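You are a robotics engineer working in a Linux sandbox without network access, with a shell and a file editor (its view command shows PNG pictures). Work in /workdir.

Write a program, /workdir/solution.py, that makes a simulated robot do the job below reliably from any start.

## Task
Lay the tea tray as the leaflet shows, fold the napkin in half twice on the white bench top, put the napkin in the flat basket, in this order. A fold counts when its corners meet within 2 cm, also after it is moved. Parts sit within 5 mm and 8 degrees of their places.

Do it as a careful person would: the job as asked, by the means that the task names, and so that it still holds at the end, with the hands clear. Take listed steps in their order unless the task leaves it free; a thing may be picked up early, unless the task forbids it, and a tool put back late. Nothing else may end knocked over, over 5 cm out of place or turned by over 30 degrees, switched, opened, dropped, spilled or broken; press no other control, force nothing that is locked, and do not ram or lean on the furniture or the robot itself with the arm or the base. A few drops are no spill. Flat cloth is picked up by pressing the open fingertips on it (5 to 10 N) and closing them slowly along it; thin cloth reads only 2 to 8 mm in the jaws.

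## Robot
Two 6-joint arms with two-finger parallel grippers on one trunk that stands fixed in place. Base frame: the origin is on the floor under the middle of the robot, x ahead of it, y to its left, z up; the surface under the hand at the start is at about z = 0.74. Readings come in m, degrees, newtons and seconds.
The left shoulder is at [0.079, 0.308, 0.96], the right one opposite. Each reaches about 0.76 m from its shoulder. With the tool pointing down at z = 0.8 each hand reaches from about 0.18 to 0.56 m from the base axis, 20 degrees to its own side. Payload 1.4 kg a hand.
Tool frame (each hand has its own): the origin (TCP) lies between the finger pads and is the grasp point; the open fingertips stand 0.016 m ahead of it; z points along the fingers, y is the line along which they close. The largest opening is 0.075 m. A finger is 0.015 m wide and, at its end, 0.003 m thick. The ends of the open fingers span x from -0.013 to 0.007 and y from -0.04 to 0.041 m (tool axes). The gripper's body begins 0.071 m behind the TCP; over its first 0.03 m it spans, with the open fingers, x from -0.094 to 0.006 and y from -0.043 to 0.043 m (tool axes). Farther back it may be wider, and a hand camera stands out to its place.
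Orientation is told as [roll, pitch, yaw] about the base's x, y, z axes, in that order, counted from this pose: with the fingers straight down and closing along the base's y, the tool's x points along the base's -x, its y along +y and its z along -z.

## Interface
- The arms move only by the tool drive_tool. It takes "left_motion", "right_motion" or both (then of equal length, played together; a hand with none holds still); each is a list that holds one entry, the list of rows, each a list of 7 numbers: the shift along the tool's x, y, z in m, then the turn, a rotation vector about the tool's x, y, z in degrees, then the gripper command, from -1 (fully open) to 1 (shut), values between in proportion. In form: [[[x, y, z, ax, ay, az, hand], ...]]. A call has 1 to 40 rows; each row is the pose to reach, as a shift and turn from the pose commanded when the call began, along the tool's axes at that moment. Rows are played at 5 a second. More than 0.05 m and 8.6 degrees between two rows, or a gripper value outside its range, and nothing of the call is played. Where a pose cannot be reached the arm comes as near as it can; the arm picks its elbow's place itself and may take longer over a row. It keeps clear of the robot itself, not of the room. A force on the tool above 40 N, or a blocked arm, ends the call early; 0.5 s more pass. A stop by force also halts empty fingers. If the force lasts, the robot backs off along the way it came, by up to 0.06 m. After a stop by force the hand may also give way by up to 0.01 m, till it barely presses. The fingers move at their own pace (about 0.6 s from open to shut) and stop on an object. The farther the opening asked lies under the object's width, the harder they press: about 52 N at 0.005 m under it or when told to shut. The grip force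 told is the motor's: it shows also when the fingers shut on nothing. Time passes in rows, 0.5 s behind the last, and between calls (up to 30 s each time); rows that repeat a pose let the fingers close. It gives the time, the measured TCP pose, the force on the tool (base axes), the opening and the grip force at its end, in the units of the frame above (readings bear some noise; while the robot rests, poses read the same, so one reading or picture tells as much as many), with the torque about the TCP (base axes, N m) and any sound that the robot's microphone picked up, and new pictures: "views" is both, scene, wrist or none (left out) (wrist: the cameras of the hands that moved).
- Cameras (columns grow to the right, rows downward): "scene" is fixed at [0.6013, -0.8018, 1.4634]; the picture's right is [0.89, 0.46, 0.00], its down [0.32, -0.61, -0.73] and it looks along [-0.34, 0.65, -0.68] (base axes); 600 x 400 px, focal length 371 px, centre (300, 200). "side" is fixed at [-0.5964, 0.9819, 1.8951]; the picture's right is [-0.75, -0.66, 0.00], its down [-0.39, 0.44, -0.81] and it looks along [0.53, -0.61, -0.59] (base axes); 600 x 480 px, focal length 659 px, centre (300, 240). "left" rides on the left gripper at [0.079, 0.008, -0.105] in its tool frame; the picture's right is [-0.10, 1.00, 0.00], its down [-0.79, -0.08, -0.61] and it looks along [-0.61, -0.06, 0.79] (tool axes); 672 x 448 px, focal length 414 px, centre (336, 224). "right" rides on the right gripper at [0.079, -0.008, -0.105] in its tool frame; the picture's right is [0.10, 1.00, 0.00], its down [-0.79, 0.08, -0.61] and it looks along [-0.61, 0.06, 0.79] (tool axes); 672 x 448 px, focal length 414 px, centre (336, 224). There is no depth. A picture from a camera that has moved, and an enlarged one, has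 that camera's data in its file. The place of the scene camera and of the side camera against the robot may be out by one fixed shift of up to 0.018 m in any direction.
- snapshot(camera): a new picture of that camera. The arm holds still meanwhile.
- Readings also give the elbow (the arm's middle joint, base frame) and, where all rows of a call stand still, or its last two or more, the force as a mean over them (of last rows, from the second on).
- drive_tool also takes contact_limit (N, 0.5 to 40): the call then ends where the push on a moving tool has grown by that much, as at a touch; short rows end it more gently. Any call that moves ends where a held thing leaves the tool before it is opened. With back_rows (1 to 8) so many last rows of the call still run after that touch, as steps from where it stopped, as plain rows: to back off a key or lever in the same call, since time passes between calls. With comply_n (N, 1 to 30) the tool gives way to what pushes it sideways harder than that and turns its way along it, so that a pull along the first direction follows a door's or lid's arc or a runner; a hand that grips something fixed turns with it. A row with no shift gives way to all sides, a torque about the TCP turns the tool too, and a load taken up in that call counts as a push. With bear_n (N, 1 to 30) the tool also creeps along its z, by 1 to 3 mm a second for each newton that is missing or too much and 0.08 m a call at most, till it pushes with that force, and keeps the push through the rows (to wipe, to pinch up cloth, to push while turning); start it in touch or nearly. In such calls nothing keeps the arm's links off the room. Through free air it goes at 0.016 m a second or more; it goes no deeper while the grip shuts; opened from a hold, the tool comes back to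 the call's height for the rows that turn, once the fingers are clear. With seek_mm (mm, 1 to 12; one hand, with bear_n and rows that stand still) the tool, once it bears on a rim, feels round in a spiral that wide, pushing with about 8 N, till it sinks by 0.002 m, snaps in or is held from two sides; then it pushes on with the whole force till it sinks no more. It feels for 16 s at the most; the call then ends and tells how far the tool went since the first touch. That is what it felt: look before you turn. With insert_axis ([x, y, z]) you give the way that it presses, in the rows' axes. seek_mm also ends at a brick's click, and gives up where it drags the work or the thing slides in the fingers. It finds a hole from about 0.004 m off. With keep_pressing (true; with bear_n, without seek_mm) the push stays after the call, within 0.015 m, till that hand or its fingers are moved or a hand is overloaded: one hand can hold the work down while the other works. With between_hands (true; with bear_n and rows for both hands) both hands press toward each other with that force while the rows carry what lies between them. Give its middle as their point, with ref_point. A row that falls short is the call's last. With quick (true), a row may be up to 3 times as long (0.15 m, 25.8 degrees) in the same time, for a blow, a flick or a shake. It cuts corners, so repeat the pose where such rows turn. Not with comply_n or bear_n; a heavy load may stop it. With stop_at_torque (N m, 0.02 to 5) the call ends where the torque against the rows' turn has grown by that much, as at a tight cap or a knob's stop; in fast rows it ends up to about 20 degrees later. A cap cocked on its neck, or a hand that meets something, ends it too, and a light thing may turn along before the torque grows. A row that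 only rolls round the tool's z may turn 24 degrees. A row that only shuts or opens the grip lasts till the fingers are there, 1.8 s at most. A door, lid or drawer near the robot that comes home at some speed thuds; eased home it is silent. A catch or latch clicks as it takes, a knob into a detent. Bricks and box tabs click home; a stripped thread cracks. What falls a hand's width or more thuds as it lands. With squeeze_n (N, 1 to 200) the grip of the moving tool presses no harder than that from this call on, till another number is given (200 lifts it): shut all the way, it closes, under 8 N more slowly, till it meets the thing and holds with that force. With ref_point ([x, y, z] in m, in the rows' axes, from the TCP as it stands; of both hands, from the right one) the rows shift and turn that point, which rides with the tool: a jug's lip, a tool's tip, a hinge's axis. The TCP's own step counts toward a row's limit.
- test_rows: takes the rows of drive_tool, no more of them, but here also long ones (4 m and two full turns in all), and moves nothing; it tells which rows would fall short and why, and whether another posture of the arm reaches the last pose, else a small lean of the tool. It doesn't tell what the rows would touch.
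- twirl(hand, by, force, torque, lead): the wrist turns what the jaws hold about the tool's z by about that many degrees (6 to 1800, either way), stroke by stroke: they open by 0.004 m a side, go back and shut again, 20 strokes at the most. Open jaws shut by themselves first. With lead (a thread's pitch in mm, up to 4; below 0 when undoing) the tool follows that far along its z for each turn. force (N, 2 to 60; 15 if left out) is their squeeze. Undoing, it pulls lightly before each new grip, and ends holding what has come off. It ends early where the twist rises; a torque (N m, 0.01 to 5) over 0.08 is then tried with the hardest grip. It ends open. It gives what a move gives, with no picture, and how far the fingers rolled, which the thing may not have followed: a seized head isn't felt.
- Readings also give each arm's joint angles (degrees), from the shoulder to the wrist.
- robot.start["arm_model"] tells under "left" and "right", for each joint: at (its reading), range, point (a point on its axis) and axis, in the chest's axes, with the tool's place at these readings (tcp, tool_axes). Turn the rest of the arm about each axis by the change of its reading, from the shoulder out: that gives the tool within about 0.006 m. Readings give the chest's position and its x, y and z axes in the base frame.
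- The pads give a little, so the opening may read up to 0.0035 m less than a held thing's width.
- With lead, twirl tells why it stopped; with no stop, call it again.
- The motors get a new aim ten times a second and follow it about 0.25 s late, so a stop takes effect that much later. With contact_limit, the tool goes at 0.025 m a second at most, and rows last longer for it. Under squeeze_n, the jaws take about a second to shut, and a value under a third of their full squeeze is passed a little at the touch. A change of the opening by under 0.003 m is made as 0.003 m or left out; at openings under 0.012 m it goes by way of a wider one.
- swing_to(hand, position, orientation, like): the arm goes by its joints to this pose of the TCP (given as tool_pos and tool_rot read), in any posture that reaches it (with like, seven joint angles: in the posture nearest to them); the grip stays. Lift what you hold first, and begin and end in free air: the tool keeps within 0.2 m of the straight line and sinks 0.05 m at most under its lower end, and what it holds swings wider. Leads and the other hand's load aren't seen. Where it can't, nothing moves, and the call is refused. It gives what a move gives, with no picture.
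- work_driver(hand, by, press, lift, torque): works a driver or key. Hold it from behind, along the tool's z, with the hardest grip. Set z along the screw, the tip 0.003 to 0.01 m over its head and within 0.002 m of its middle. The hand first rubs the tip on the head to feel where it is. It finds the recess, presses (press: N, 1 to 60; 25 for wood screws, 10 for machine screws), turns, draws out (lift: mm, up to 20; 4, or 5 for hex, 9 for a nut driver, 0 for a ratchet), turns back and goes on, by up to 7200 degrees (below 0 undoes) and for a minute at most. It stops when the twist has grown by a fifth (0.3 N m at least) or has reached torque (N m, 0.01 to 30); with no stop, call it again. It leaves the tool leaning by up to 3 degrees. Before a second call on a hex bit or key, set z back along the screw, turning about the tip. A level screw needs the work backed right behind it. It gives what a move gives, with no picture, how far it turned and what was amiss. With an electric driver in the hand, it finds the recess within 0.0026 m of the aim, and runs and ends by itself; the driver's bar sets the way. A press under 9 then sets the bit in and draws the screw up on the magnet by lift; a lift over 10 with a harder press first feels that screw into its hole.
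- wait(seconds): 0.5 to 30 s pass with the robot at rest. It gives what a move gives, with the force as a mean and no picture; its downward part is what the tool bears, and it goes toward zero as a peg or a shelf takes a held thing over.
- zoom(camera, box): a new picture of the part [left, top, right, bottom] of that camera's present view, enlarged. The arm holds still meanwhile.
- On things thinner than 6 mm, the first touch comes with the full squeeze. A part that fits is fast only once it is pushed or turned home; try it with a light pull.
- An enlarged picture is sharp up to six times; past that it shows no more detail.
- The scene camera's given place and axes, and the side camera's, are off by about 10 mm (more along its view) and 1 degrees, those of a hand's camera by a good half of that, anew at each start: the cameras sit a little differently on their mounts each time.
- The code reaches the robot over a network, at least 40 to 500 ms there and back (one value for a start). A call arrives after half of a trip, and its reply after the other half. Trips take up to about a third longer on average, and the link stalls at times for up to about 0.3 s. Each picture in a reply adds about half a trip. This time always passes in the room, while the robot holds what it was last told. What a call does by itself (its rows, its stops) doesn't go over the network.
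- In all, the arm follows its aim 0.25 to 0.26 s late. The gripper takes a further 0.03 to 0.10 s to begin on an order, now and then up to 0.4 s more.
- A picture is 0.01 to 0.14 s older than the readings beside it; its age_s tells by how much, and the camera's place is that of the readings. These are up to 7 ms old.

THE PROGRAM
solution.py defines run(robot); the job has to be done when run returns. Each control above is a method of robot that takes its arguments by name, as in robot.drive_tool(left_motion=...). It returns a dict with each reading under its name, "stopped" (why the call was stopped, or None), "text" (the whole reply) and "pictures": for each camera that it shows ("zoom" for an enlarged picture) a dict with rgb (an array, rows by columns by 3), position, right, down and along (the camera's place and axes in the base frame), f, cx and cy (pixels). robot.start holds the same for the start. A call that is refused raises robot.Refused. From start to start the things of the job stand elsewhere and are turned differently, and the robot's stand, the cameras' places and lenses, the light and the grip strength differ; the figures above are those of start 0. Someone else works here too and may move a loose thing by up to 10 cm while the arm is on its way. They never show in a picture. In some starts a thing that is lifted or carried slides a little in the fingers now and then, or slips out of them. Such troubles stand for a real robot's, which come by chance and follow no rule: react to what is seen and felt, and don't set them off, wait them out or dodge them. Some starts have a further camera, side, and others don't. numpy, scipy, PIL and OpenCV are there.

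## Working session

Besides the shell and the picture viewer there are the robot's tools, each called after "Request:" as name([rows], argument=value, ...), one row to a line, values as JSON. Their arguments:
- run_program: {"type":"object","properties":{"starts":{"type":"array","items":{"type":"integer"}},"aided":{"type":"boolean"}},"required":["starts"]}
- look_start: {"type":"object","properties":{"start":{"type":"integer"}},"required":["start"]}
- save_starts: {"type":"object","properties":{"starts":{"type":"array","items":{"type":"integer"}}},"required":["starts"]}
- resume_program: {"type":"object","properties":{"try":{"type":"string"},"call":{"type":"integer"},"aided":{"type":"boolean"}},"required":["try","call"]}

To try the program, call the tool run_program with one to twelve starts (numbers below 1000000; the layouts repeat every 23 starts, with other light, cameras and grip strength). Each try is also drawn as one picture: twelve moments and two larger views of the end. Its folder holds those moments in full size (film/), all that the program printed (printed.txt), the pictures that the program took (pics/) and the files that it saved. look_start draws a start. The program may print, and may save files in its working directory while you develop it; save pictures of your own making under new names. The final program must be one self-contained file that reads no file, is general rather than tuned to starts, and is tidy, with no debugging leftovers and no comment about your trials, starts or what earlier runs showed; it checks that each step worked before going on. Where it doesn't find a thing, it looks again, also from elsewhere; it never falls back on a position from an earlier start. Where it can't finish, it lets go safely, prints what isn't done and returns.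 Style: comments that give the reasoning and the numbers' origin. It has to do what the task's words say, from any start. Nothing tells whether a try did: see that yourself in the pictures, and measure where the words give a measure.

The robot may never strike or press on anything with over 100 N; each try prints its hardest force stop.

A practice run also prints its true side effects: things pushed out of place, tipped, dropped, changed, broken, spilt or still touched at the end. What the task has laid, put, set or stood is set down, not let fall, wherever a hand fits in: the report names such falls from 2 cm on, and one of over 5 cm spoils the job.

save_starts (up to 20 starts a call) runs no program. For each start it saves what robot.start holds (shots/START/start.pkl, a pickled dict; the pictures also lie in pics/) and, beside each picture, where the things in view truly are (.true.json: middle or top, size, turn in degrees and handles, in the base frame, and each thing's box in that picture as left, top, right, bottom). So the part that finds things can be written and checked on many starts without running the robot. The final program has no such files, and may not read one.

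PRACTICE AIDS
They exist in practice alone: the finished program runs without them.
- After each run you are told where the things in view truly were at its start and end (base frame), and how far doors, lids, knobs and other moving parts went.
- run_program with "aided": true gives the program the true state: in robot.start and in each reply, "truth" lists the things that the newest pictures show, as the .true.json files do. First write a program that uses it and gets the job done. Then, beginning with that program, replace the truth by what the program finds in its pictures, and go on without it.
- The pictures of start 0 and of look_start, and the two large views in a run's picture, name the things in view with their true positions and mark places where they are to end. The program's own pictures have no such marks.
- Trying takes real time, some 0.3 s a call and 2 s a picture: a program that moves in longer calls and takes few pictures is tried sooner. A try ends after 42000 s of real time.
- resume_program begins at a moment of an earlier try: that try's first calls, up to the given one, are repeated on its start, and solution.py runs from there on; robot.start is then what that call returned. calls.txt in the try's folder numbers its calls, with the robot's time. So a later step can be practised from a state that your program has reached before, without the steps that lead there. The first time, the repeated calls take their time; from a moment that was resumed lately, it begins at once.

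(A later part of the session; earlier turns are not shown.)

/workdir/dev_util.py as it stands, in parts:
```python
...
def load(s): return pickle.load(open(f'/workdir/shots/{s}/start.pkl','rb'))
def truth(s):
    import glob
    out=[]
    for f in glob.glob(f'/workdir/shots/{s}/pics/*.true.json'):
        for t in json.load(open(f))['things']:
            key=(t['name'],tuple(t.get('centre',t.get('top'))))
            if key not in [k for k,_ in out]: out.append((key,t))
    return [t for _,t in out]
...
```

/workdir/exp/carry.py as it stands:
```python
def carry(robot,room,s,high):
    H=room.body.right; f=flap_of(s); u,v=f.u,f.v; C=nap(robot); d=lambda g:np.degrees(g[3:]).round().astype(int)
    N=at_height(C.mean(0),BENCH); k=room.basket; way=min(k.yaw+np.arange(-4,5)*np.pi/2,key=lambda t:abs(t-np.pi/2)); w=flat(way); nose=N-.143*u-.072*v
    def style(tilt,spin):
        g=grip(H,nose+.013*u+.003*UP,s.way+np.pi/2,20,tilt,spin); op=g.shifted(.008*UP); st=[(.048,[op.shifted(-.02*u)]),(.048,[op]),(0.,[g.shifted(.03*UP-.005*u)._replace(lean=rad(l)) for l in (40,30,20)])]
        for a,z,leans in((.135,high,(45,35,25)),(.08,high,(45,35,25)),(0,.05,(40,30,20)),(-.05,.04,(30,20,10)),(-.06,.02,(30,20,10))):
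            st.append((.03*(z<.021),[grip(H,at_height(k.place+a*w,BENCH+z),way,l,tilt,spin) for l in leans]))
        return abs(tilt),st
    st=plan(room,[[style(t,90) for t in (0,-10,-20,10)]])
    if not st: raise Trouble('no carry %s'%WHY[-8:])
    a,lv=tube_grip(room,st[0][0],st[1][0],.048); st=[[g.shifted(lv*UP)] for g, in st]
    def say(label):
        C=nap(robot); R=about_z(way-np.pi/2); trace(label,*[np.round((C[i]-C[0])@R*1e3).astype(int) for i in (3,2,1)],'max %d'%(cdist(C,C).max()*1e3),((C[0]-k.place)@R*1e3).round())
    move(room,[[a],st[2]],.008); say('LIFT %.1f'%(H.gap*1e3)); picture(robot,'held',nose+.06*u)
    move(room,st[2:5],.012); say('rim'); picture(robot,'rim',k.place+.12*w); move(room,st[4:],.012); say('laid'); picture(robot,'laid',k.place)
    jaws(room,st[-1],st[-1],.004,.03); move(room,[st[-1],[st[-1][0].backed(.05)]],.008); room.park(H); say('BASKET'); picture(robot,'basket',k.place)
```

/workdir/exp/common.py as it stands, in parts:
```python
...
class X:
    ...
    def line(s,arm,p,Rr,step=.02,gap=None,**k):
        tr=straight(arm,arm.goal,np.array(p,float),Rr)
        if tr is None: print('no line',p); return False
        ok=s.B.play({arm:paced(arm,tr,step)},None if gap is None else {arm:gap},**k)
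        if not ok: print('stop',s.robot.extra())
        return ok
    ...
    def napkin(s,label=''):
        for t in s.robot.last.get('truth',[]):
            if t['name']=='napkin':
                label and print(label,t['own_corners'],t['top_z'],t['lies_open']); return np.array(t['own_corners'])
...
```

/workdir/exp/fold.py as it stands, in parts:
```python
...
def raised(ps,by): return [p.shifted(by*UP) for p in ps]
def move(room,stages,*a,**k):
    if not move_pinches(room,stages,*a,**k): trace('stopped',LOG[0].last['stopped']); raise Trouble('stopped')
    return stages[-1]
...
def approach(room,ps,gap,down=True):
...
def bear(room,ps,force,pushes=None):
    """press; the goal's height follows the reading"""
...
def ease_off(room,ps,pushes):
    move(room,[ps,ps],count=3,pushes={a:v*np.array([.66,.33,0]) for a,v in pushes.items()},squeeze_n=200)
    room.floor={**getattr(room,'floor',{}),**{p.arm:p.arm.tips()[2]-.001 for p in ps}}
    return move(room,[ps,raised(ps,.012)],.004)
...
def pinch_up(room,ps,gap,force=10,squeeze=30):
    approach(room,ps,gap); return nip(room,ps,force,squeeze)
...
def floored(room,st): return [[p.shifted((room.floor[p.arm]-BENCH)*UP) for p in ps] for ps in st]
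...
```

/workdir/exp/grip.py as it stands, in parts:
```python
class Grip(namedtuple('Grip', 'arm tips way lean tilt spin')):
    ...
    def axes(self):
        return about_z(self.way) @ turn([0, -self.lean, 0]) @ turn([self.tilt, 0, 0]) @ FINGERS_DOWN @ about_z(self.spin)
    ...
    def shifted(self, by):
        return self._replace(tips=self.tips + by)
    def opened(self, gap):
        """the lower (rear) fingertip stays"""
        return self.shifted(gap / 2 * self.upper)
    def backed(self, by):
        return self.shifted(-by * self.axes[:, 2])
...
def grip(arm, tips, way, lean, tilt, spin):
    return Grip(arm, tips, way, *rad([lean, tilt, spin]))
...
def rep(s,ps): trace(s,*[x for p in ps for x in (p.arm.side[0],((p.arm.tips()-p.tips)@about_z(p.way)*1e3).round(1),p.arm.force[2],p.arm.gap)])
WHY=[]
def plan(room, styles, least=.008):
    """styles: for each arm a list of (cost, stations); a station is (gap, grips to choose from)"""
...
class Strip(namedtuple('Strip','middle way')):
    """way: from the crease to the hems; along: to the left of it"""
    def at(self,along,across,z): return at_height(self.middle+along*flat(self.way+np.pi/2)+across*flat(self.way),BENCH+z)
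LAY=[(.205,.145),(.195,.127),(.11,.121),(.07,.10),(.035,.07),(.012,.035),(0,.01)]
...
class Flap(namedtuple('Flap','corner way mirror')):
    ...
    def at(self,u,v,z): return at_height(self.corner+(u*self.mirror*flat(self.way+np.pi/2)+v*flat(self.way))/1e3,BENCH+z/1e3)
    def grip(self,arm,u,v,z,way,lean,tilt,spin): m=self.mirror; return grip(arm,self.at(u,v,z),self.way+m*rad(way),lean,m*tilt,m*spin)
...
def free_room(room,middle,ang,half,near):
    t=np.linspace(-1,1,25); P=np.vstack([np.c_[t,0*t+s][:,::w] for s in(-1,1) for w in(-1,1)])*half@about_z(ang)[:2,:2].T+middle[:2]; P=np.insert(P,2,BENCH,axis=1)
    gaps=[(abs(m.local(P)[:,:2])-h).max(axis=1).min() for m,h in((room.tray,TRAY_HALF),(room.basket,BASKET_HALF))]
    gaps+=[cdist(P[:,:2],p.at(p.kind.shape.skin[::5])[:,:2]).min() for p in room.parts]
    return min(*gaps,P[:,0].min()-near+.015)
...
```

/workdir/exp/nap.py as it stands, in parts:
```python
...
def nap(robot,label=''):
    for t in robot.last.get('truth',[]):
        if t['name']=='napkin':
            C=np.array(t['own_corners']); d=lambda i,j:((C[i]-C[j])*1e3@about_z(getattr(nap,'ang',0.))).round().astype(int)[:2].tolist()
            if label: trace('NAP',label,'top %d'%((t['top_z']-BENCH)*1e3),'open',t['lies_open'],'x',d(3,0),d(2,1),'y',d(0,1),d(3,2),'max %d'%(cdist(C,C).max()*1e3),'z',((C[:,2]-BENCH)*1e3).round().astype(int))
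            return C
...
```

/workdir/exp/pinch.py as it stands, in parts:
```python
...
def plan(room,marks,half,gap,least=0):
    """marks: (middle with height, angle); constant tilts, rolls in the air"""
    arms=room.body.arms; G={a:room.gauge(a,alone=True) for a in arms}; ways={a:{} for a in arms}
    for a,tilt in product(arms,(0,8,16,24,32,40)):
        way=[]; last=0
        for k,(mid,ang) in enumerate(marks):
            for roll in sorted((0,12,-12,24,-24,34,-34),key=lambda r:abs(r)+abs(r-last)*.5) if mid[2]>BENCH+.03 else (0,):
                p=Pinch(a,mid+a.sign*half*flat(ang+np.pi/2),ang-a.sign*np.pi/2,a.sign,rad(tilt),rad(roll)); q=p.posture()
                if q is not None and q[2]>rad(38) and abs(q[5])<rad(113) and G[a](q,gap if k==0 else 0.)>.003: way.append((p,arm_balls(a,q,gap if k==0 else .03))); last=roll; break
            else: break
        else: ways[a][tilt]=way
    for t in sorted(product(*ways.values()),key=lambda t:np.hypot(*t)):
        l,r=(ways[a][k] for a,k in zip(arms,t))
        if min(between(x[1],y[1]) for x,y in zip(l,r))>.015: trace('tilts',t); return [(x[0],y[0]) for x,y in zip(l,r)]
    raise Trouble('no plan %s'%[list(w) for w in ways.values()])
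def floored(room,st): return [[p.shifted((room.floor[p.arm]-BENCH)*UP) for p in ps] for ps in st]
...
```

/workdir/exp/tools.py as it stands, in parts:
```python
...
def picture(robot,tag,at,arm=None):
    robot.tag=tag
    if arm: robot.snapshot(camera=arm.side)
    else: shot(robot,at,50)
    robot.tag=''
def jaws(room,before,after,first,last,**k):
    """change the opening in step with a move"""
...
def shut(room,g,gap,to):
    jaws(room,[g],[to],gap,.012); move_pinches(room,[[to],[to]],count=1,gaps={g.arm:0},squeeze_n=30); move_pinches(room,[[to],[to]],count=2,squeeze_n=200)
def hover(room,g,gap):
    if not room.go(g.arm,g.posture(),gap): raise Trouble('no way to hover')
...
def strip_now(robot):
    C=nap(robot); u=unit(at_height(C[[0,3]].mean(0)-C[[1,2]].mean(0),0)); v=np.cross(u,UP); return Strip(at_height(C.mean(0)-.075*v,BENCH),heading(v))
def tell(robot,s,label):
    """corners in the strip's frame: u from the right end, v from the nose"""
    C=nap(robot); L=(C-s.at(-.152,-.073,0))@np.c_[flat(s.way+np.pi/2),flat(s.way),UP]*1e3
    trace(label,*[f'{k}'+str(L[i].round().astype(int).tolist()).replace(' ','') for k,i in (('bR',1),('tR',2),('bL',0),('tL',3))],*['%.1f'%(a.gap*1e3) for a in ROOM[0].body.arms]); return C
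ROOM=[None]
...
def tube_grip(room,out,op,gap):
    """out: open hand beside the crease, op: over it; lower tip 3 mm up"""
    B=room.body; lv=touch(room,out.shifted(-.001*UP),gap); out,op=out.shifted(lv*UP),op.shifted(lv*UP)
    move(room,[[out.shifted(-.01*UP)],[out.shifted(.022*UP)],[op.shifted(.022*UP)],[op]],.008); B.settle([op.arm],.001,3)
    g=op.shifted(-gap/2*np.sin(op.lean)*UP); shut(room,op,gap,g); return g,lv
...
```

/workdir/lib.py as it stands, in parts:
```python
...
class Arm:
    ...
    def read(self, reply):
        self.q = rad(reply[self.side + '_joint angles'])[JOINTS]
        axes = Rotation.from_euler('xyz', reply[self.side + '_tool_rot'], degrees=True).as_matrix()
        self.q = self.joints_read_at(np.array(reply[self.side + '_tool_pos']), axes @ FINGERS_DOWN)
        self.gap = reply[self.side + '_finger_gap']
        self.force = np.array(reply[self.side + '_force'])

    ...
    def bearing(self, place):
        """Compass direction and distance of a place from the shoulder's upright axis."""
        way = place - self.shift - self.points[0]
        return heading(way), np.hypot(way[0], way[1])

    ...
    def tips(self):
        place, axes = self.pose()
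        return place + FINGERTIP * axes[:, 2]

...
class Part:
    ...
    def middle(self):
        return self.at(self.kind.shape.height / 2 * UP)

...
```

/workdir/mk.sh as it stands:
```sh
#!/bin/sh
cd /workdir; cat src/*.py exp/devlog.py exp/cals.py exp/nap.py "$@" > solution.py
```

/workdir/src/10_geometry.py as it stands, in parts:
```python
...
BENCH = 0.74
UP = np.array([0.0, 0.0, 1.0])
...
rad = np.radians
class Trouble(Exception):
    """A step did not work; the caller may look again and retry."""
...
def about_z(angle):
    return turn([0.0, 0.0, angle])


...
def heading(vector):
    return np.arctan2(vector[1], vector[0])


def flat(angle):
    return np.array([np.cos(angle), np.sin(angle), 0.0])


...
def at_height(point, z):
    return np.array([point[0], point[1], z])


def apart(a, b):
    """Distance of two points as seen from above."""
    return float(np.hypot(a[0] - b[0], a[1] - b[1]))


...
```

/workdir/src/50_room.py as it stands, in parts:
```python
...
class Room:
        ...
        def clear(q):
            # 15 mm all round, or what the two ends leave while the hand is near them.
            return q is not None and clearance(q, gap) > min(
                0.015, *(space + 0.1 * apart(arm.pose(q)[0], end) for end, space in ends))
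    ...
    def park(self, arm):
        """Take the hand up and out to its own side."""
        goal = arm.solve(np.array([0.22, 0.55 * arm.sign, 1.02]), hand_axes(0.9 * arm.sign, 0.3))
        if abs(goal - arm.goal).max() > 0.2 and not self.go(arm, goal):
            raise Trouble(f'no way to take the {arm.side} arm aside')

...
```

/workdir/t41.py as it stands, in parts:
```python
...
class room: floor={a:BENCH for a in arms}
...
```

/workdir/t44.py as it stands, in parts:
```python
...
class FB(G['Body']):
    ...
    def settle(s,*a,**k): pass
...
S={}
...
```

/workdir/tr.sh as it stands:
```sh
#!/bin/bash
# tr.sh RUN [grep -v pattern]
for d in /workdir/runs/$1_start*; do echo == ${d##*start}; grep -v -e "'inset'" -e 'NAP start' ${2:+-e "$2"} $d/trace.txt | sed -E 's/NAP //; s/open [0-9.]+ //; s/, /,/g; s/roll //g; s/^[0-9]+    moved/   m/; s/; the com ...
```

```bash
cd /workdir
sed -n 1,75p exp/t.py; ./tr.sh 030 'press\|FIRST\|shut\| up ' | grep -i -e '==' -e turn -e slid -e spun -e FOLD1| cut -c1-150 | head -70
```

```text
X,Y=flat(0),flat(np.pi/2)
def scrape(room,ps,gap,force,step=.0022,most=10):
    ps=[p._replace(roll=np.arcsin(step/gap)) for p in ps]; approach(room,ps,gap); ps,pushes=bear(room,ps,force); start=ps
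    def at(g):
        roll=min(np.arcsin(step/max(g,.008)),rad(most))
        return [p._replace(roll=roll,tips=p.tips+(g*np.sin(roll)-gap*np.sin(p.roll))/2*UP) for p in start]
    now=gap; rep('press',ps)
    for _ in range(4):
        gs=np.linspace(now,.013,max(2,int((now-.013)/.005)+1))
        if now<.016 or move_pinches(room,[at(g) for g in gs],count=1,gaps={p.arm:np.r_[gs[1:]] for p in ps},pushes=pushes): break
        now=max(p.arm.gap for p in ps); pushes=bear(room,at(now),force)[1]; trace('halt',now)
    move_pinches(room,[at(.013),at(.004)],count=1,gaps={p.arm:0 for p in ps},pushes=pushes,squeeze_n=30); ps=at(.004); move_pinches(room,[ps,ps],count=3,pushes=pushes,squeeze_n=200)
    rep('shut',ps); return ease_off(room,ps,pushes)
def lay_marks(middle,ang,d,L=.133,D=.045):
    u=d*flat(ang); end=middle+(L-.076)*u
    return [(at_height(end-a*u,BENCH+z),ang,FREE if z>.03 else (0,)) for a,z in [(L+.034+D,L+.014),(L+.019+D,L+.004),(L-.006+D,L-.006),(L-.041+D,L-.034),(.025+D,.045),(.01+D/2,.022),(0,.01)]]
def plan_first(room,centre,ang0,half,m):
    lay=lay_marks(m,0.,-1); top=at_height(centre,lay[0][0][2]); off=(lay[-1][0]-.022*X,0.,(0,)); first=(at_height(centre,BENCH+.001),ang0,(0,))
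    st=plan(room,[first,(at_height(centre,BENCH+.07),ang0,FREE)]+[(top+t*(lay[0][0]-top),ang0*(1-t),FREE) for t in(0,.5)]+lay+[off],half,.055)
    if not st: raise Trouble('no plan')
    trace('FIRST',m,[p.side for p in st[0]],[round(np.degrees(p.tilt)) for p in st[0]]); return st[:-1]
def plan_slide(room,spots,centre,goal,angle):
    ways=[]; ts=np.linspace(0,1,2+int(abs(angle)/.3))
    for a,spot in zip(room.body.arms,spots):
        G=room.gauge(a,alone=True); path=[at_height(centre+t*(goal-centre)+about_z(t*angle)@(spot-centre),BENCH+.002) for t in ts]; home=a.bearing(path[len(ts)//2])[0]-angle/2; found=[]
        for swing,tilt in sorted(product(range(-60,61,20),range(0,41,8)),key=lambda o:abs(o[0])/3+o[1]):
            ps=[Pinch(a,p,home+rad(swing)+t*angle,1,rad(tilt),0.) for p,t in zip(path,ts)]; balls=[]
            for p in ps+raised([ps[0],ps[-1]],.05):
                q=p.posture()
                if q is None or q[2]<rad(40) or abs(q[5])>rad(110) or G(q,0.)<.003: break
                balls.append(arm_balls(a,q,0.))
            else: found.append((abs(swing)/3+tilt,ps,balls))
            if len(found)>9: break
        ways.append(found)
    for l,r in sorted(product(*ways),key=lambda o:o[0][0]+o[1][0]):
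        if min(between(x,y) for x,y in zip(l[2],r[2]))>.02: return list(zip(l[1],r[1]))
def slide(room,st,force=4):
    approach(room,st[0],0.); ps,pushes=bear(room,st[0],force); st=[[p._replace(tips=at_height(p.tips,f.tips[2])) for p,f in zip(s,ps)] for s in st]
    move(room,st+st[-1:],.012,pushes=pushes); rep('slid',st[-1]); up=ease_off(room,st[-1],pushes); move(room,[up,raised(up,.04)],.012)
def work_y(room,cy):
    """where the strip can be turned"""
    def cost(y):
        m=np.array([.378,y,BENCH]); return abs(y)*.3+2*max(0,.02-min(free_room(room,m,a,np.array([.152,.076]),0.) for a in rad([0,30,60,90,120,150])))
    return min(np.arange(-.2,.12,.01),key=cost)
def state(robot,label):
    C=nap(robot); t=[t for t in robot.last['truth'] if t['name']=='napkin'][0]
    trace(label,*[np.round((C[i]-C[state.base])*1e3).astype(int) for i in state.order],'max %d top %d open %.2f'%(cdist(C,C).max()*1e3,(t['top_z']-BENCH)*1e3,t['lies_open']),(C[state.base]*1e3).round()); return C
def picture(robot,tag,at,arm=None):
    robot.tag=tag; shot(robot,at,50); robot.tag=''
def run(robot):
    robot,room,n=setup(robot); B=room.body; nap.ang=0.
    i='100 102 103 11 8 15 2 0 19 111 108 21'.split().index(n)
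    try:
        C=nap(robot); c=C.mean(0)
        mid=np.array([.378,work_y(room,c[1]),BENCH]); st=plan_first(room,c,heading((C[[3,2]]-C[[0,1]]).mean(0)),.122,mid)
        way=1; nb,nt,ft,fb=1,2,3,0; state.base,state.order=nb,(nt,ft,fb)
        ps=pinch_up(room,st[0],.055); st=floored(room,st); move(room,[ps]+st[1:4],.016); move(room,st[3:],.014); let_go(room,st[-1],-X,.007)
        def strip(label):
            C=nap(robot); u=unit(at_height(C[[ft,fb]].mean(0)-C[[nt,nb]].mean(0),0)); v=np.cross(UP,u); F=np.c_[u,v]*1e3; c=at_height(C.mean(0)+.074*v,BENCH)
            trace(label,'near',((C[nt]-C[nb])@F).round(),'far',((C[ft]-C[fb])@F).round(),'len %d'%(apart(C[nb],C[fb])*1e3),c,'%.0f'%np.degrees(heading(u))); return c,u,v
        c,u,v=strip('F1'); goal=np.array([.375,max(y for y in np.arange(mid[1],max(mid[1],0)+.001,.01) if y==mid[1] or free_room(room,np.array([.375,y+.1,BENCH]),0.,np.array([.152,.076]),0.)>.0),BENCH])
        for k in range(3):
            for share in (1,.5) if i%2 or k else (.5,):
                st=plan_slide(room,[c+s*.1*u-.02*v for s in (1,-1)],c,c+share**2*(goal-c),-share*heading(u))
                if st: break
            else: raise Trouble('no slide')
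            trace('SLIDE',share,[(round(np.degrees(p.yaw)),round(np.degrees(p.tilt))) for p in st[0]],c+share**2*(goal-c),-share*heading(u)); slide(room,st); c,u,v=strip('turned'); picture(robot,'turned',c)
            if abs(heading(u))<.1 and apart(c,goal)<.012: break
        # second fold
        hem,crease=B.right,B.left; gap=.05; roll=(45,45,30)[i//4]; high=(.075,.095)[i%2]
        def frame():
            C=nap(robot); u=unit(at_height(C[[ft,fb]].mean(0)-C[[nt,nb]].mean(0),0)); return C,u,way*np.cross(UP,u)
        def pair(point,u,v,z,roll,tilts):
            return [Pinch(a,at_height(point+(a is crease)*.094*v,room.floor[a]+z),heading(u)-a.sign*np.pi/2,-a.sign,rad(t),rad(roll)) for a,t in zip(B.arms,tilts)]
        for attempt in range(3):
== 0
20 SLIDE 1 [(24,32),(26,0)] [0.375,-0.08,0.74] -1.574102099876832
29 slid l 32 [-0.8,0.9,1.8] 0.5 1.2 0.0 r 0 [2.3,0.7,2.6] 0.4 -0.1 0.0
32 turned near [-2.,-8.] far [-3.,-0.] len 303 [0.367,-0.058,0.74] 13
33 SLIDE 1 [(-57,32),(49,16)] [0.375,-0.08,0.74] -0.22135470485934503
43 slid l 32 [-2.5,0.8,2.1] 0.0 2.8 0.0 r 16 [0.7,-0.2,1.2] -0.1 3.2 0.0
46 turned near [-2.,-7.] far [-3.,0.] len 297 [0.374,-0.082,0.74] 0
== 100
19 SLIDE 0.5 [(-8,8),(59,8)] [0.371,-0.005,0.74] -0.7988403021125129
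28 slid l 8 [0.8,1.,1.6] 0.3 0.7 0.0 r 8 [4.9,0.4,2.2] -0.1 1.1 0.0
31 turned near [-6.,-5.] far [-10.,-36.] len 300 [0.374,-0.004,0.74] 48
32 SLIDE 1 [(-10,24),(74,16)] [0.375,0.,0.74] -0.8435963394401788
42 GAVE UP stopped ['run2120','slide2092','move1942']
== 102
20 SLIDE 1 [(15,16),(65,8)] [0.375,0.01,0.74] -1.595625660229184
29 slid l 16 [1.2,1.7,3.4] 0.3 0.9 0.0 r 8 [1.2,-2.9,1.8] -0.8 1.6 0.0
32 turned near [-4.,-4.] far [-5.,-2.] len 301 [0.379,0.02,0.74] 9
33 SLIDE 1 [(-53,16),(57,16)] [0.375,0.01,0.74] -0.1635102299457631
42 slid l 16 [1.8,0.6,1.5] 0.1 2.5 0.0 r 16 [1.5,-4.4,1.4] -0.7 2.5 0.0
45 turned near [-3.,-4.] far [-5.,-1.] len 298 [0.377,0.01,0.74] 2
== 103
20 SLIDE 0.5 [(-8,0),(59,8)] [0.378,-0.002,0.74] -0.7796132975625167
29 slid l 0 [-1.7,-0.6,0.7] -0.4 2.6 0.0 r 8 [5.8,-1.,2.7] -0.5 2.3 0.0
32 turned near [-3.,-7.] far [-4.,-1.] len 302 [0.38,-0.002,0.74] 47
33 SLIDE 1 [(-31,24),(114,8)] [0.375,0.,0.74] -0.8170405880294773
42 slid l 24 [0.1,1.2,2.1] 0.6 0.3 0.0 r 8 [-3.3,-4.,2.5] -0.7 4.4 0.0
45 turned near [-3.,-6.] far [-4.,-1.] len 303 [0.379,0.003,0.74] 3
86 slid [-5.,-1.,0.]
89 slid [-7.,-1.,0.]
== 108
20 SLIDE 0.5 [(-15,8),(27,0)] [0.376,-0.066,0.74] -0.8085603887477517
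29 slid l 8 [1.8,-1.3,2.3] -0.0 1.0 0.0 r 0 [1.4,1.4,0.8] 0.3 -0.3 0.0
32 turned near [-1.,-8.] far [-3.,4.] len 302 [0.378,-0.063,0.74] 49
33 SLIDE 1 [(-17,24),(63,16)] [0.375,-0.06,0.74] -0.847452036543684
43 GAVE UP stopped ['run2120','slide2092','move1942']
== 11
20 SLIDE 1 [(-6,16),(46,0)] [0.375,0.,0.74] -1.5807133570489995
29 slid l 16 [2.5,1.7,6.6] 0.6 -0.3 0.0 r 0 [0.5,2.2,5.6] 0.6 3.6 0.0
32 turned near [-2.,-8.] far [-3.,-2.] len 302 [0.363,0.041,0.74] 25
33 SLIDE 1 [(-21,24),(66,16)] [0.375,0.,0.74] -0.4325234895251243
41 slid l 24 [0.8,2.7,1.1] 0.6 1.7 0.0 r 16 [3.6,-1.9,2.4] -0.4 -0.9 0.0
44 turned near [-2.,-7.] far [-3.,-1.] len 297 [0.378,-0.001,0.74] 1
88 slid [14.,-3.,0.]
91 slid [-5.,-1.,0.]
== 111
19 SLIDE 1 [(10,24),(81,8)] [0.375,-0.02,0.74] -1.5608628786956922
29 GAVE UP stopped ['run2120','slide2092','move1942']
== 15
19 SLIDE 1 [(19,16),(72,8)] [0.375,0.06,0.74] -1.5037712290778327
28 GAVE UP stopped ['run2120','slide2092','move1942']
== 19
19 SLIDE 0.5 [(-11,8),(55,8)] [0.379,-0.027,0.74] -0.7903566785244998
29 slid l 8 [-1.9,-0.5,0.9] -0.4 1.5 0.0 r 8 [7.7,-0.2,2.7] -0.2 2.5 0.0
32 turned near [-4.,-3.] far [-4.,2.] len 303 [0.381,-0.022,0.74] 49
33 SLIDE 1 [(-33,24),(51,8)] [0.375,-0.02,0.74] -0.858949453885988
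42 GAVE UP stopped ['run2120','slide2092','move1942']
== 2
19 SLIDE 0.5 [(-5,0),(60,8)] [0.378,0.01,0.74] -0.7953306315230309
28 slid l 0 [0.9,0.6,1.9] 0.1 0.5 0.0 r 8 [5.4,1.5,2.7] 0.2 -0.1 0.0
31 turned near [-4.,-3.] far [-4.,1.] len 303 [0.367,0.023,0.74] 55
32 SLIDE 1 [(-24,24),(55,8)] [0.375,0.01,0.74] -0.9530406012286639
39 GAVE UP stopped ['run2120','slide2092','move1942']
== 21
20 SLIDE 1 [(9,32),(77,8)] [0.375,-0.05,0.74] -1.577407800708473
29 slid l 32 [2.1,2.8,4.4] 0.8 1.3 0.0 r 8 [1.7,2.7,2.6] 0.4 1.1 0.0
32 turned near [-4.,-3.] far [-6.,2.] len 302 [0.324,-0.001,0.74] 50
33 SLIDE 1 [(-34,32),(51,8)] [0.375,-0.05,0.74] -0.870970114854517
43 slid l 32 [-5.,1.8,1.4] 0.2 4.1 0.0 r 8 [3.3,0.4,1.7] 0.1 0.9 0.0
46 turned near [-4.,-4.] far [-6.,2.] len 302 [0.376,-0.056,0.74] 7
```

```bash
cd /workdir && cat > exp/y.py <<'E'
STARTS='100 101 102 103 104 108 11 111 19 2 8 21'.split()
X,Y=flat(0),flat(np.pi/2)
def jaw(g):
    y=g.axes[:,1]; return y*np.sign(y[2])
def first_fold(room,napkin,strip,last):
    def style(arm,tilt,spin):
        def station(s,across,z,gap=0.,leans=(0,)): return gap,[grip(arm,s.at(.122*arm.sign,across,z),s.way,lean,tilt,spin) for lean in leans]
        over=Strip(strip.at(0,LAY[0][0]-.055,0),strip.way); half=Strip((over.middle+napkin.middle)/2,(strip.way+napkin.way)/2); air=(0,12,-12,24,-24,34)
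        st=[station(napkin,0,.001,.055),station(napkin,0,.07,.055,air),station(napkin,0,.145,0,air),station(half,0,.145,0,air)]
        st+=[station(strip,a-.055,z,0,sorted(air,key=lambda l:abs(l-last*(z<.09))) if z>.04 else (last,last*.7)) for a,z in LAY]
        return abs(tilt)+20*(spin*arm.sign<0),st+[station(strip,-.077,.012,.04,(last,last*.7))]
    return plan(room,[[style(a,-t*np.sign(s),s) for t in range(-8,41,8) for s in (90,-90)] for a in room.body.arms])
def centre_fold(robot,room,st,strip,mode):
    ps=pinch_up(room,st[0],.055); st=floored(room,st); move(room,[ps]+st[1:5],.014); move(room,[st[4]]*2,count=6)
    move(room,st[4:-1],.012); low=[g._replace(tips=at_height(g.tips,room.floor[g.arm]+.006)) for g in st[-2]]; move(room,[st[-2],low],.004)
    if mode==1: wide=jaws(room,low,[g.opened(.016) for g in low],.004,.016); move(room,[wide,[g.backed(.04) for g in wide]],.008)
    else:
        wide=jaws(room,low,[g.opened(-.04) for g in low],.005,.04)
        if mode==2: wide=move(room,[wide,[g.shifted(.006*UP) for g in wide],[g.shifted(.012*UP-.025*flat(g.way)) for g in wide]],.005)
        move(room,[wide,raised(wide,.05)],.01)
def plan_turn(room,s,goal,reach=.075):
    ts=np.linspace(0,1,2+int(abs(goal.way-s.way)/.3)); marks=[Strip(s.middle+t*(goal.middle-s.middle),s.way+t*(goal.way-s.way)) for t in ts]
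    def style(arm,swing,lean):
        spots=[m.at(reach*arm.sign,.015,.002) for m in marks]; home=arm.bearing(spots[len(ts)//2])[0]+rad(swing)-(goal.way-s.way)/2
        gs=[grip(arm,p,home+m.way-s.way,lean,0,0) for p,m in zip(spots,marks)]
        return abs(swing)/3+lean,[(0.,[g]) for g in [gs[0].shifted(.05*UP)]+gs+[gs[-1].shifted(.05*UP)]]
    st=plan(room,[[style(a,sw,l) for sw in range(-60,61,20) for l in range(0,41,8)] for a in room.body.arms],.012)
    return st and st[1:-1]
def slide(room,st,force):
    approach(room,st[0],0.); ps,pushes=bear(room,st[0],force); st=[[p._replace(tips=at_height(p.tips,f.tips[2])) for p,f in zip(s,ps)] for s in st]
    move(room,st+st[-1:],.012,pushes=pushes); rep('slid',st[-1]); up=ease_off(room,st[-1],pushes); move(room,[up,raised(up,.04)],.012)
LAY2=[(.195,.16,0),(.187,.141,0),(.11,.134,.1),(.07,.112,.3),(.035,.078,.55),(.012,.04,.85),(0,.014,1)]
def plan_arch(room,s):
    H=room.body.left
    st=plan(room,[[(abs(t)+(sp>0)*10,[(.075,[grip(H,s.at(0,.073-.014,z),s.way+np.pi/2,0,t,sp)]) for z in (.001,.05)]) for t in (0,8,16,24,-8) for sp in (90,-90)]])
    return st and st[0]
def second_fold(room,s,end,spin):
    """end: the strip's frame at the end of the lay, middle at the crease"""
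    B,A=room.body.arms
    def hand(arm,tilt,lean):
        m=1 if arm is A else -1; way=0 if arm is A else np.pi
        def G(f,along,z,leans,turned=0,across=None): return [grip(arm,f.at(along,(-.054 if arm is A else .052) if across is None else across,z),f.way+way,l,-m*t,m*(90-spin*turned)) for l in leans for t in (tilt,tilt+12)]
        if arm is A: g=G(s,0,.008,[20],across=-.062)[0]; st=[(.04,[g.shifted(-.02*flat(g.way))]),(.04,[g]),(0.,G(s,0,.02,[25],across=-.058))]
        else: g=G(s,0,.022,[lean],across=.052)[0]; st=[(.04,[g.shifted(-.04*flat(g.way))]),(.04,[g]),(0.,[g])]
        half=Strip((s.middle+end.at(-LAY2[0][0],0,0))/2,(s.way+end.way)/2)
        st+=[(0.,G(s,0,.08,(45,55,35))),(0.,G(s,0,.15,(50,40))),(0.,G(half,0,.16,(50,40)))]+[(0.,G(end,-a,z,(50,42,34,26) if z>.05 else (45,38,30,22),k)) for a,z,k in LAY2]
        return tilt+(55-lean),st+[(.016,[g.shifted(-.035*flat(g.way)+.008*UP) for g in st[-1][1]])]
    return plan(room,[[hand(B,t,l) for t in (0,12) for l in (55,48)],[hand(A,t,55) for t in (0,12)]])
def layers(robot,label,way=np.pi/2):
    """L1..L4 against their mean: x toward the open end, y toward the hems"""
    C=nap(robot)[[3,0,1,2]]; L=(C-C.mean(0))@about_z(way-np.pi/2)*1e3
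    trace(label,*[str(l.round().astype(int).tolist()).replace(' ','') for l in L],'max %d'%(cdist(C,C).max()*1e3),*['%.1f'%(a.gap*1e3) for a in ROOM[0].body.arms]); return C
def carry(robot,room,way0):
    H=room.body.right; C=nap(robot); v=flat(way0); u=flat(way0-np.pi/2); k=room.basket; way=min(k.yaw+np.arange(-4,5)*np.pi/2,key=lambda t:abs(t-np.pi/2)); w=flat(way)
    nose=at_height(C.mean(0),BENCH)-.148*v-.074*u
    def style(tilt):
        op=grip(H,nose+.012*v+.011*UP,way0,20,tilt,90); st=[(.055,[op.shifted(-.02*v)]),(.055,[op]),(0.,[op.shifted(.022*UP-.015*v)._replace(lean=rad(l)) for l in (40,30,20)])]
        for a,z,leans in((.135,.055,(45,35,25)),(.08,.055,(45,35,25)),(0,.05,(40,30,20)),(-.05,.04,(30,20,10)),(-.064,.02,(30,20,10))):
            st.append((.03*(z<.021),[grip(H,at_height(k.place+a*w,BENCH+z),way,l,tilt,90) for l in leans]))
        return abs(tilt),st
    st=plan(room,[[style(t) for t in (0,-10,-20,10)]])
    if not st: raise Trouble('no carry %s'%WHY[-8:])
    a,lv=tube_grip(room,st[0][0],st[1][0],.055); st=[[g.shifted(lv*UP)] for g, in st]; layers(robot,'gripped',way0)
    move(room,[[a],st[2]],.008); picture(robot,'held',nose+.06*v)
    move(room,st[2:5],.012); layers(robot,'rim',way); picture(robot,'rim',k.place+.12*w); move(room,st[4:],.012); picture(robot,'laid',k.place)
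    jaws(room,st[-1],st[-1],.004,.03); move(room,[st[-1],[st[-1][0].backed(.05)]],.008); room.park(H); C=layers(robot,'BASKET',way); trace('at',((C.mean(0)-k.place)@about_z(way-np.pi/2)*1e3).round()); picture(robot,'basket',k.place)
@guarded
def run(robot,room,n):
    i=STARTS.index(n); C=nap(robot); napkin=Strip(C.mean(0),heading((C[[3,2]]-C[[0,1]]).mean(0))); B=room.body; H,A=B.arms
    mode=i%3; spin=(90,60)[i%2]; first,last=((.075,.045),(.07,.035),(.075,.052))[i//4]; half=np.array([.078,.152])
    def spots(xs,ways,half):
        found=[(abs(x-xs[0])+.3*abs(y+.02)+2*max(0,.025-free),np.array([x,y,BENCH])) for x in xs for y in np.arange(-.2,.12,.01) for free in [min(free_room(room,np.array([x,y,BENCH]),w,half,0) for w in ways)] if free>.003]
        return [m for _,m in sorted(found,key=lambda o:o[0])]
    for m in spots((.41,.39,.43,.45),rad([0,20,40,60,90]),half)[:40]:
        strip=Strip(m,0.); st=first_fold(room,napkin,strip,35*(mode==1))
        if not st: continue
        for g in sorted(spots((.40,.38),[np.pi/2],half),key=lambda g:apart(g,m)+.5*abs(g[1]+.02))[:12:2]:
            goal=Strip(g,np.pi/2); end=Strip(np.array([.31,g[1],BENCH]),np.pi/2)
            if plan_arch(room,goal) and second_fold(room,goal,end,spin) and plan_turn(room,strip,goal): break
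        else: continue
        break
    else: raise Trouble('no plan %s'%WHY[-9:])
    trace('FIRST',strip.middle,strip.way,'mode',mode,spin,first,last,goal.middle); centre_fold(robot,room,st,strip,mode); s=strip_now(robot); tell(robot,s,'F1')
    for k in range(2):
        st=plan_turn(room,s,goal)
        if not st: raise Trouble('no turn')
        trace('TURN',goal.middle); slide(room,st,9); s=strip_now(robot); tell(robot,s,'turned %d'%np.degrees(s.way))
        if abs(s.way-goal.way)<rad(12) and apart(s.middle,goal.middle)<.02: break
    ps=plan_arch(room,s); st=second_fold(room,s,end,spin)
    if not(ps and st): raise Trouble('no second %s'%WHY[-6:])
    d=lambda g:np.degrees(g[3:]).round().astype(int); trace('SECOND',0,0,d(ps[0]),'B',d(st[1][0]),d(st[-2][0]),'A',d(st[1][1]),d(st[-2][1]))
    approach(room,ps,first); ps,pushes=bear(room,ps,7); jaws(room,ps,ps,first,last,pushes=pushes); move(room,[ps,ps],count=2,pushes=pushes); rep('arched',ps); up=ease_off(room,ps,pushes)
    up=jaws(room,up,raised(up,.02),last,.07); move(room,[up,raised(up,.03)]); tell(robot,s,'arch'); st=[[b.shifted((room.floor[H]-BENCH+.001)*UP),a] for b,a in st]
    hover(room,st[0][0].shifted(.04*UP),.04); a,lv=tube_grip(room,st[0][1],st[1][1],.04); st=[[b,x.shifted(lv*UP)] for b,x in st]; move(room,[[a],st[2][1:]],.006)
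    move(room,[[st[0][0].shifted(.04*UP)],st[0][:1]],.008); B.settle([H],.001,3); picture(robot,'enter',0,H); move(room,[st[0][:1],st[1][:1]],.006); B.settle([H],.001,2); picture(robot,'in',0,H); shut(room,st[1][0],.04,st[2][0]); tell(robot,s,'grip'); picture(robot,'grip',0,H)
    move(room,st[2:7],.014); move(room,[st[6]]*2,count=6); layers(robot,'hang'); picture(robot,'hang',end.at(-.19,0,.08))
    move(room,st[6:-1]+st[-2:-1],.012); layers(robot,'down'); jaws(room,st[-2],st[-2],.004,.016); move(room,[st[-2],st[-1],raised(st[-1],.05)],.008); room.park(H); room.park(A); layers(robot,'PACKET'); picture(robot,'packet',end.at(-.07,0,.02))
    carry(robot,room,end.way)
E
cat > dry.py <<'E'
# dry run with a crude cloth stand-in: dry.py 100,101 [v]
exec(open('t44.py').read().split("S={}")[0]); S={}
def trace(*a):
    if a[0]=='FIRST': S['s']=G['Strip'](a[1],a[2]); S['f']=1
    if a[0]=='TURN': S['s']=G['Strip'](a[1],np.pi/2)
    if a[0]=='down': S['p']=np.array([.31+.14,S['s'].middle[1]+.075,BENCH])
    if verbose or a[0] in('FIRST','SECOND','CARRY','GAVE UP','aim') or 'Traceback' in str(a[0]): print(*[np.round(x,2) if isinstance(x,(float,np.ndarray)) else x for x in a],end=' | ')
G['Body']=FB; G['shot']=lambda *a:None; G['picture']=lambda *a:None; G['save_room']=lambda r,room: print(' rows',room.body.n,'apart',round(room.body.worst,3),'%.0fs'%(time.time()-t0))
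nap0=G['nap']
def fake_nap(robot,label=''):
    C=nap0(robot,'').copy()
    if 'f' in S: s=S['s']; C=np.array([s.at(.152*k,.075,0) for k in (1,-1,-1,1)])
    if 'p' in S: C[:]=S['p']
    return C
G['nap']=fake_nap
for n in (sys.argv[1].split(',')):
    class R: start=dict(load(int(n)%23),truth=truth(int(n)%23)); Refused=Exception; wait=lambda **k:dict(R.start,pictures={})
    G['trace']=trace; S.clear(); G['os'].getcwd=lambda:'start'+n; print(n,end=' '); t0=time.time(); G['run'](R); sys.stdout.flush()
E
cat > dr.sh <<'E'
#!/bin/bash
(timeout ${T:-400} python3 dry.py $1 > /tmp/d1 2>&1 &  timeout ${T:-400} python3 dry.py $2 > /tmp/d2 2>&1; wait); cat /tmp/d1 /tmp/d2 | cut -c1-330
E
chmod +x dr.sh; ./mk.sh exp/fold.py exp/grip.py exp/tools.py exp/y.py; T=200 ./dr.sh 100,101,102,103,104,108 11,111,19,2,8,21
```

```text
100 GAVE UP no plan [('l', 0), ('l', 0), ('r', 3), ('r', 3), ('r', 3), ('r', 4), ('r', 0), ('r', 5), ('both', 0)] ['run2222', 'run2321'] |  rows 0 apart 1 140s
101 FIRST [ 0.39 -0.16  0.74] 0.0 mode 1 60 0.08 0.04 [ 0.38 -0.15  0.74] | SECOND 0 0 [  0   8 -90] B [ 55   0 -90] [ 45   0 -30] A [20  0 90] [45  0 30] |  rows 755 apart 0.022 7s
102 GAVE UP no plan [('l', 0), ('l', 0), ('l', 0), ('r', 4), ('r', 4), ('r', 4), ('r', 5), ('r', 6), ('both', 0)] ['run2222', 'run2321'] |  rows 0 apart 1 43s
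11 GAVE UP no plan [('r', 5), ('r', 7), ('r', 5), ('r', 5), ('r', 6), ('r', 0), ('r', 6), ('r', 7), ('both', 0)] ['run2222', 'run2321'] |  rows 0 apart 1 169s
```

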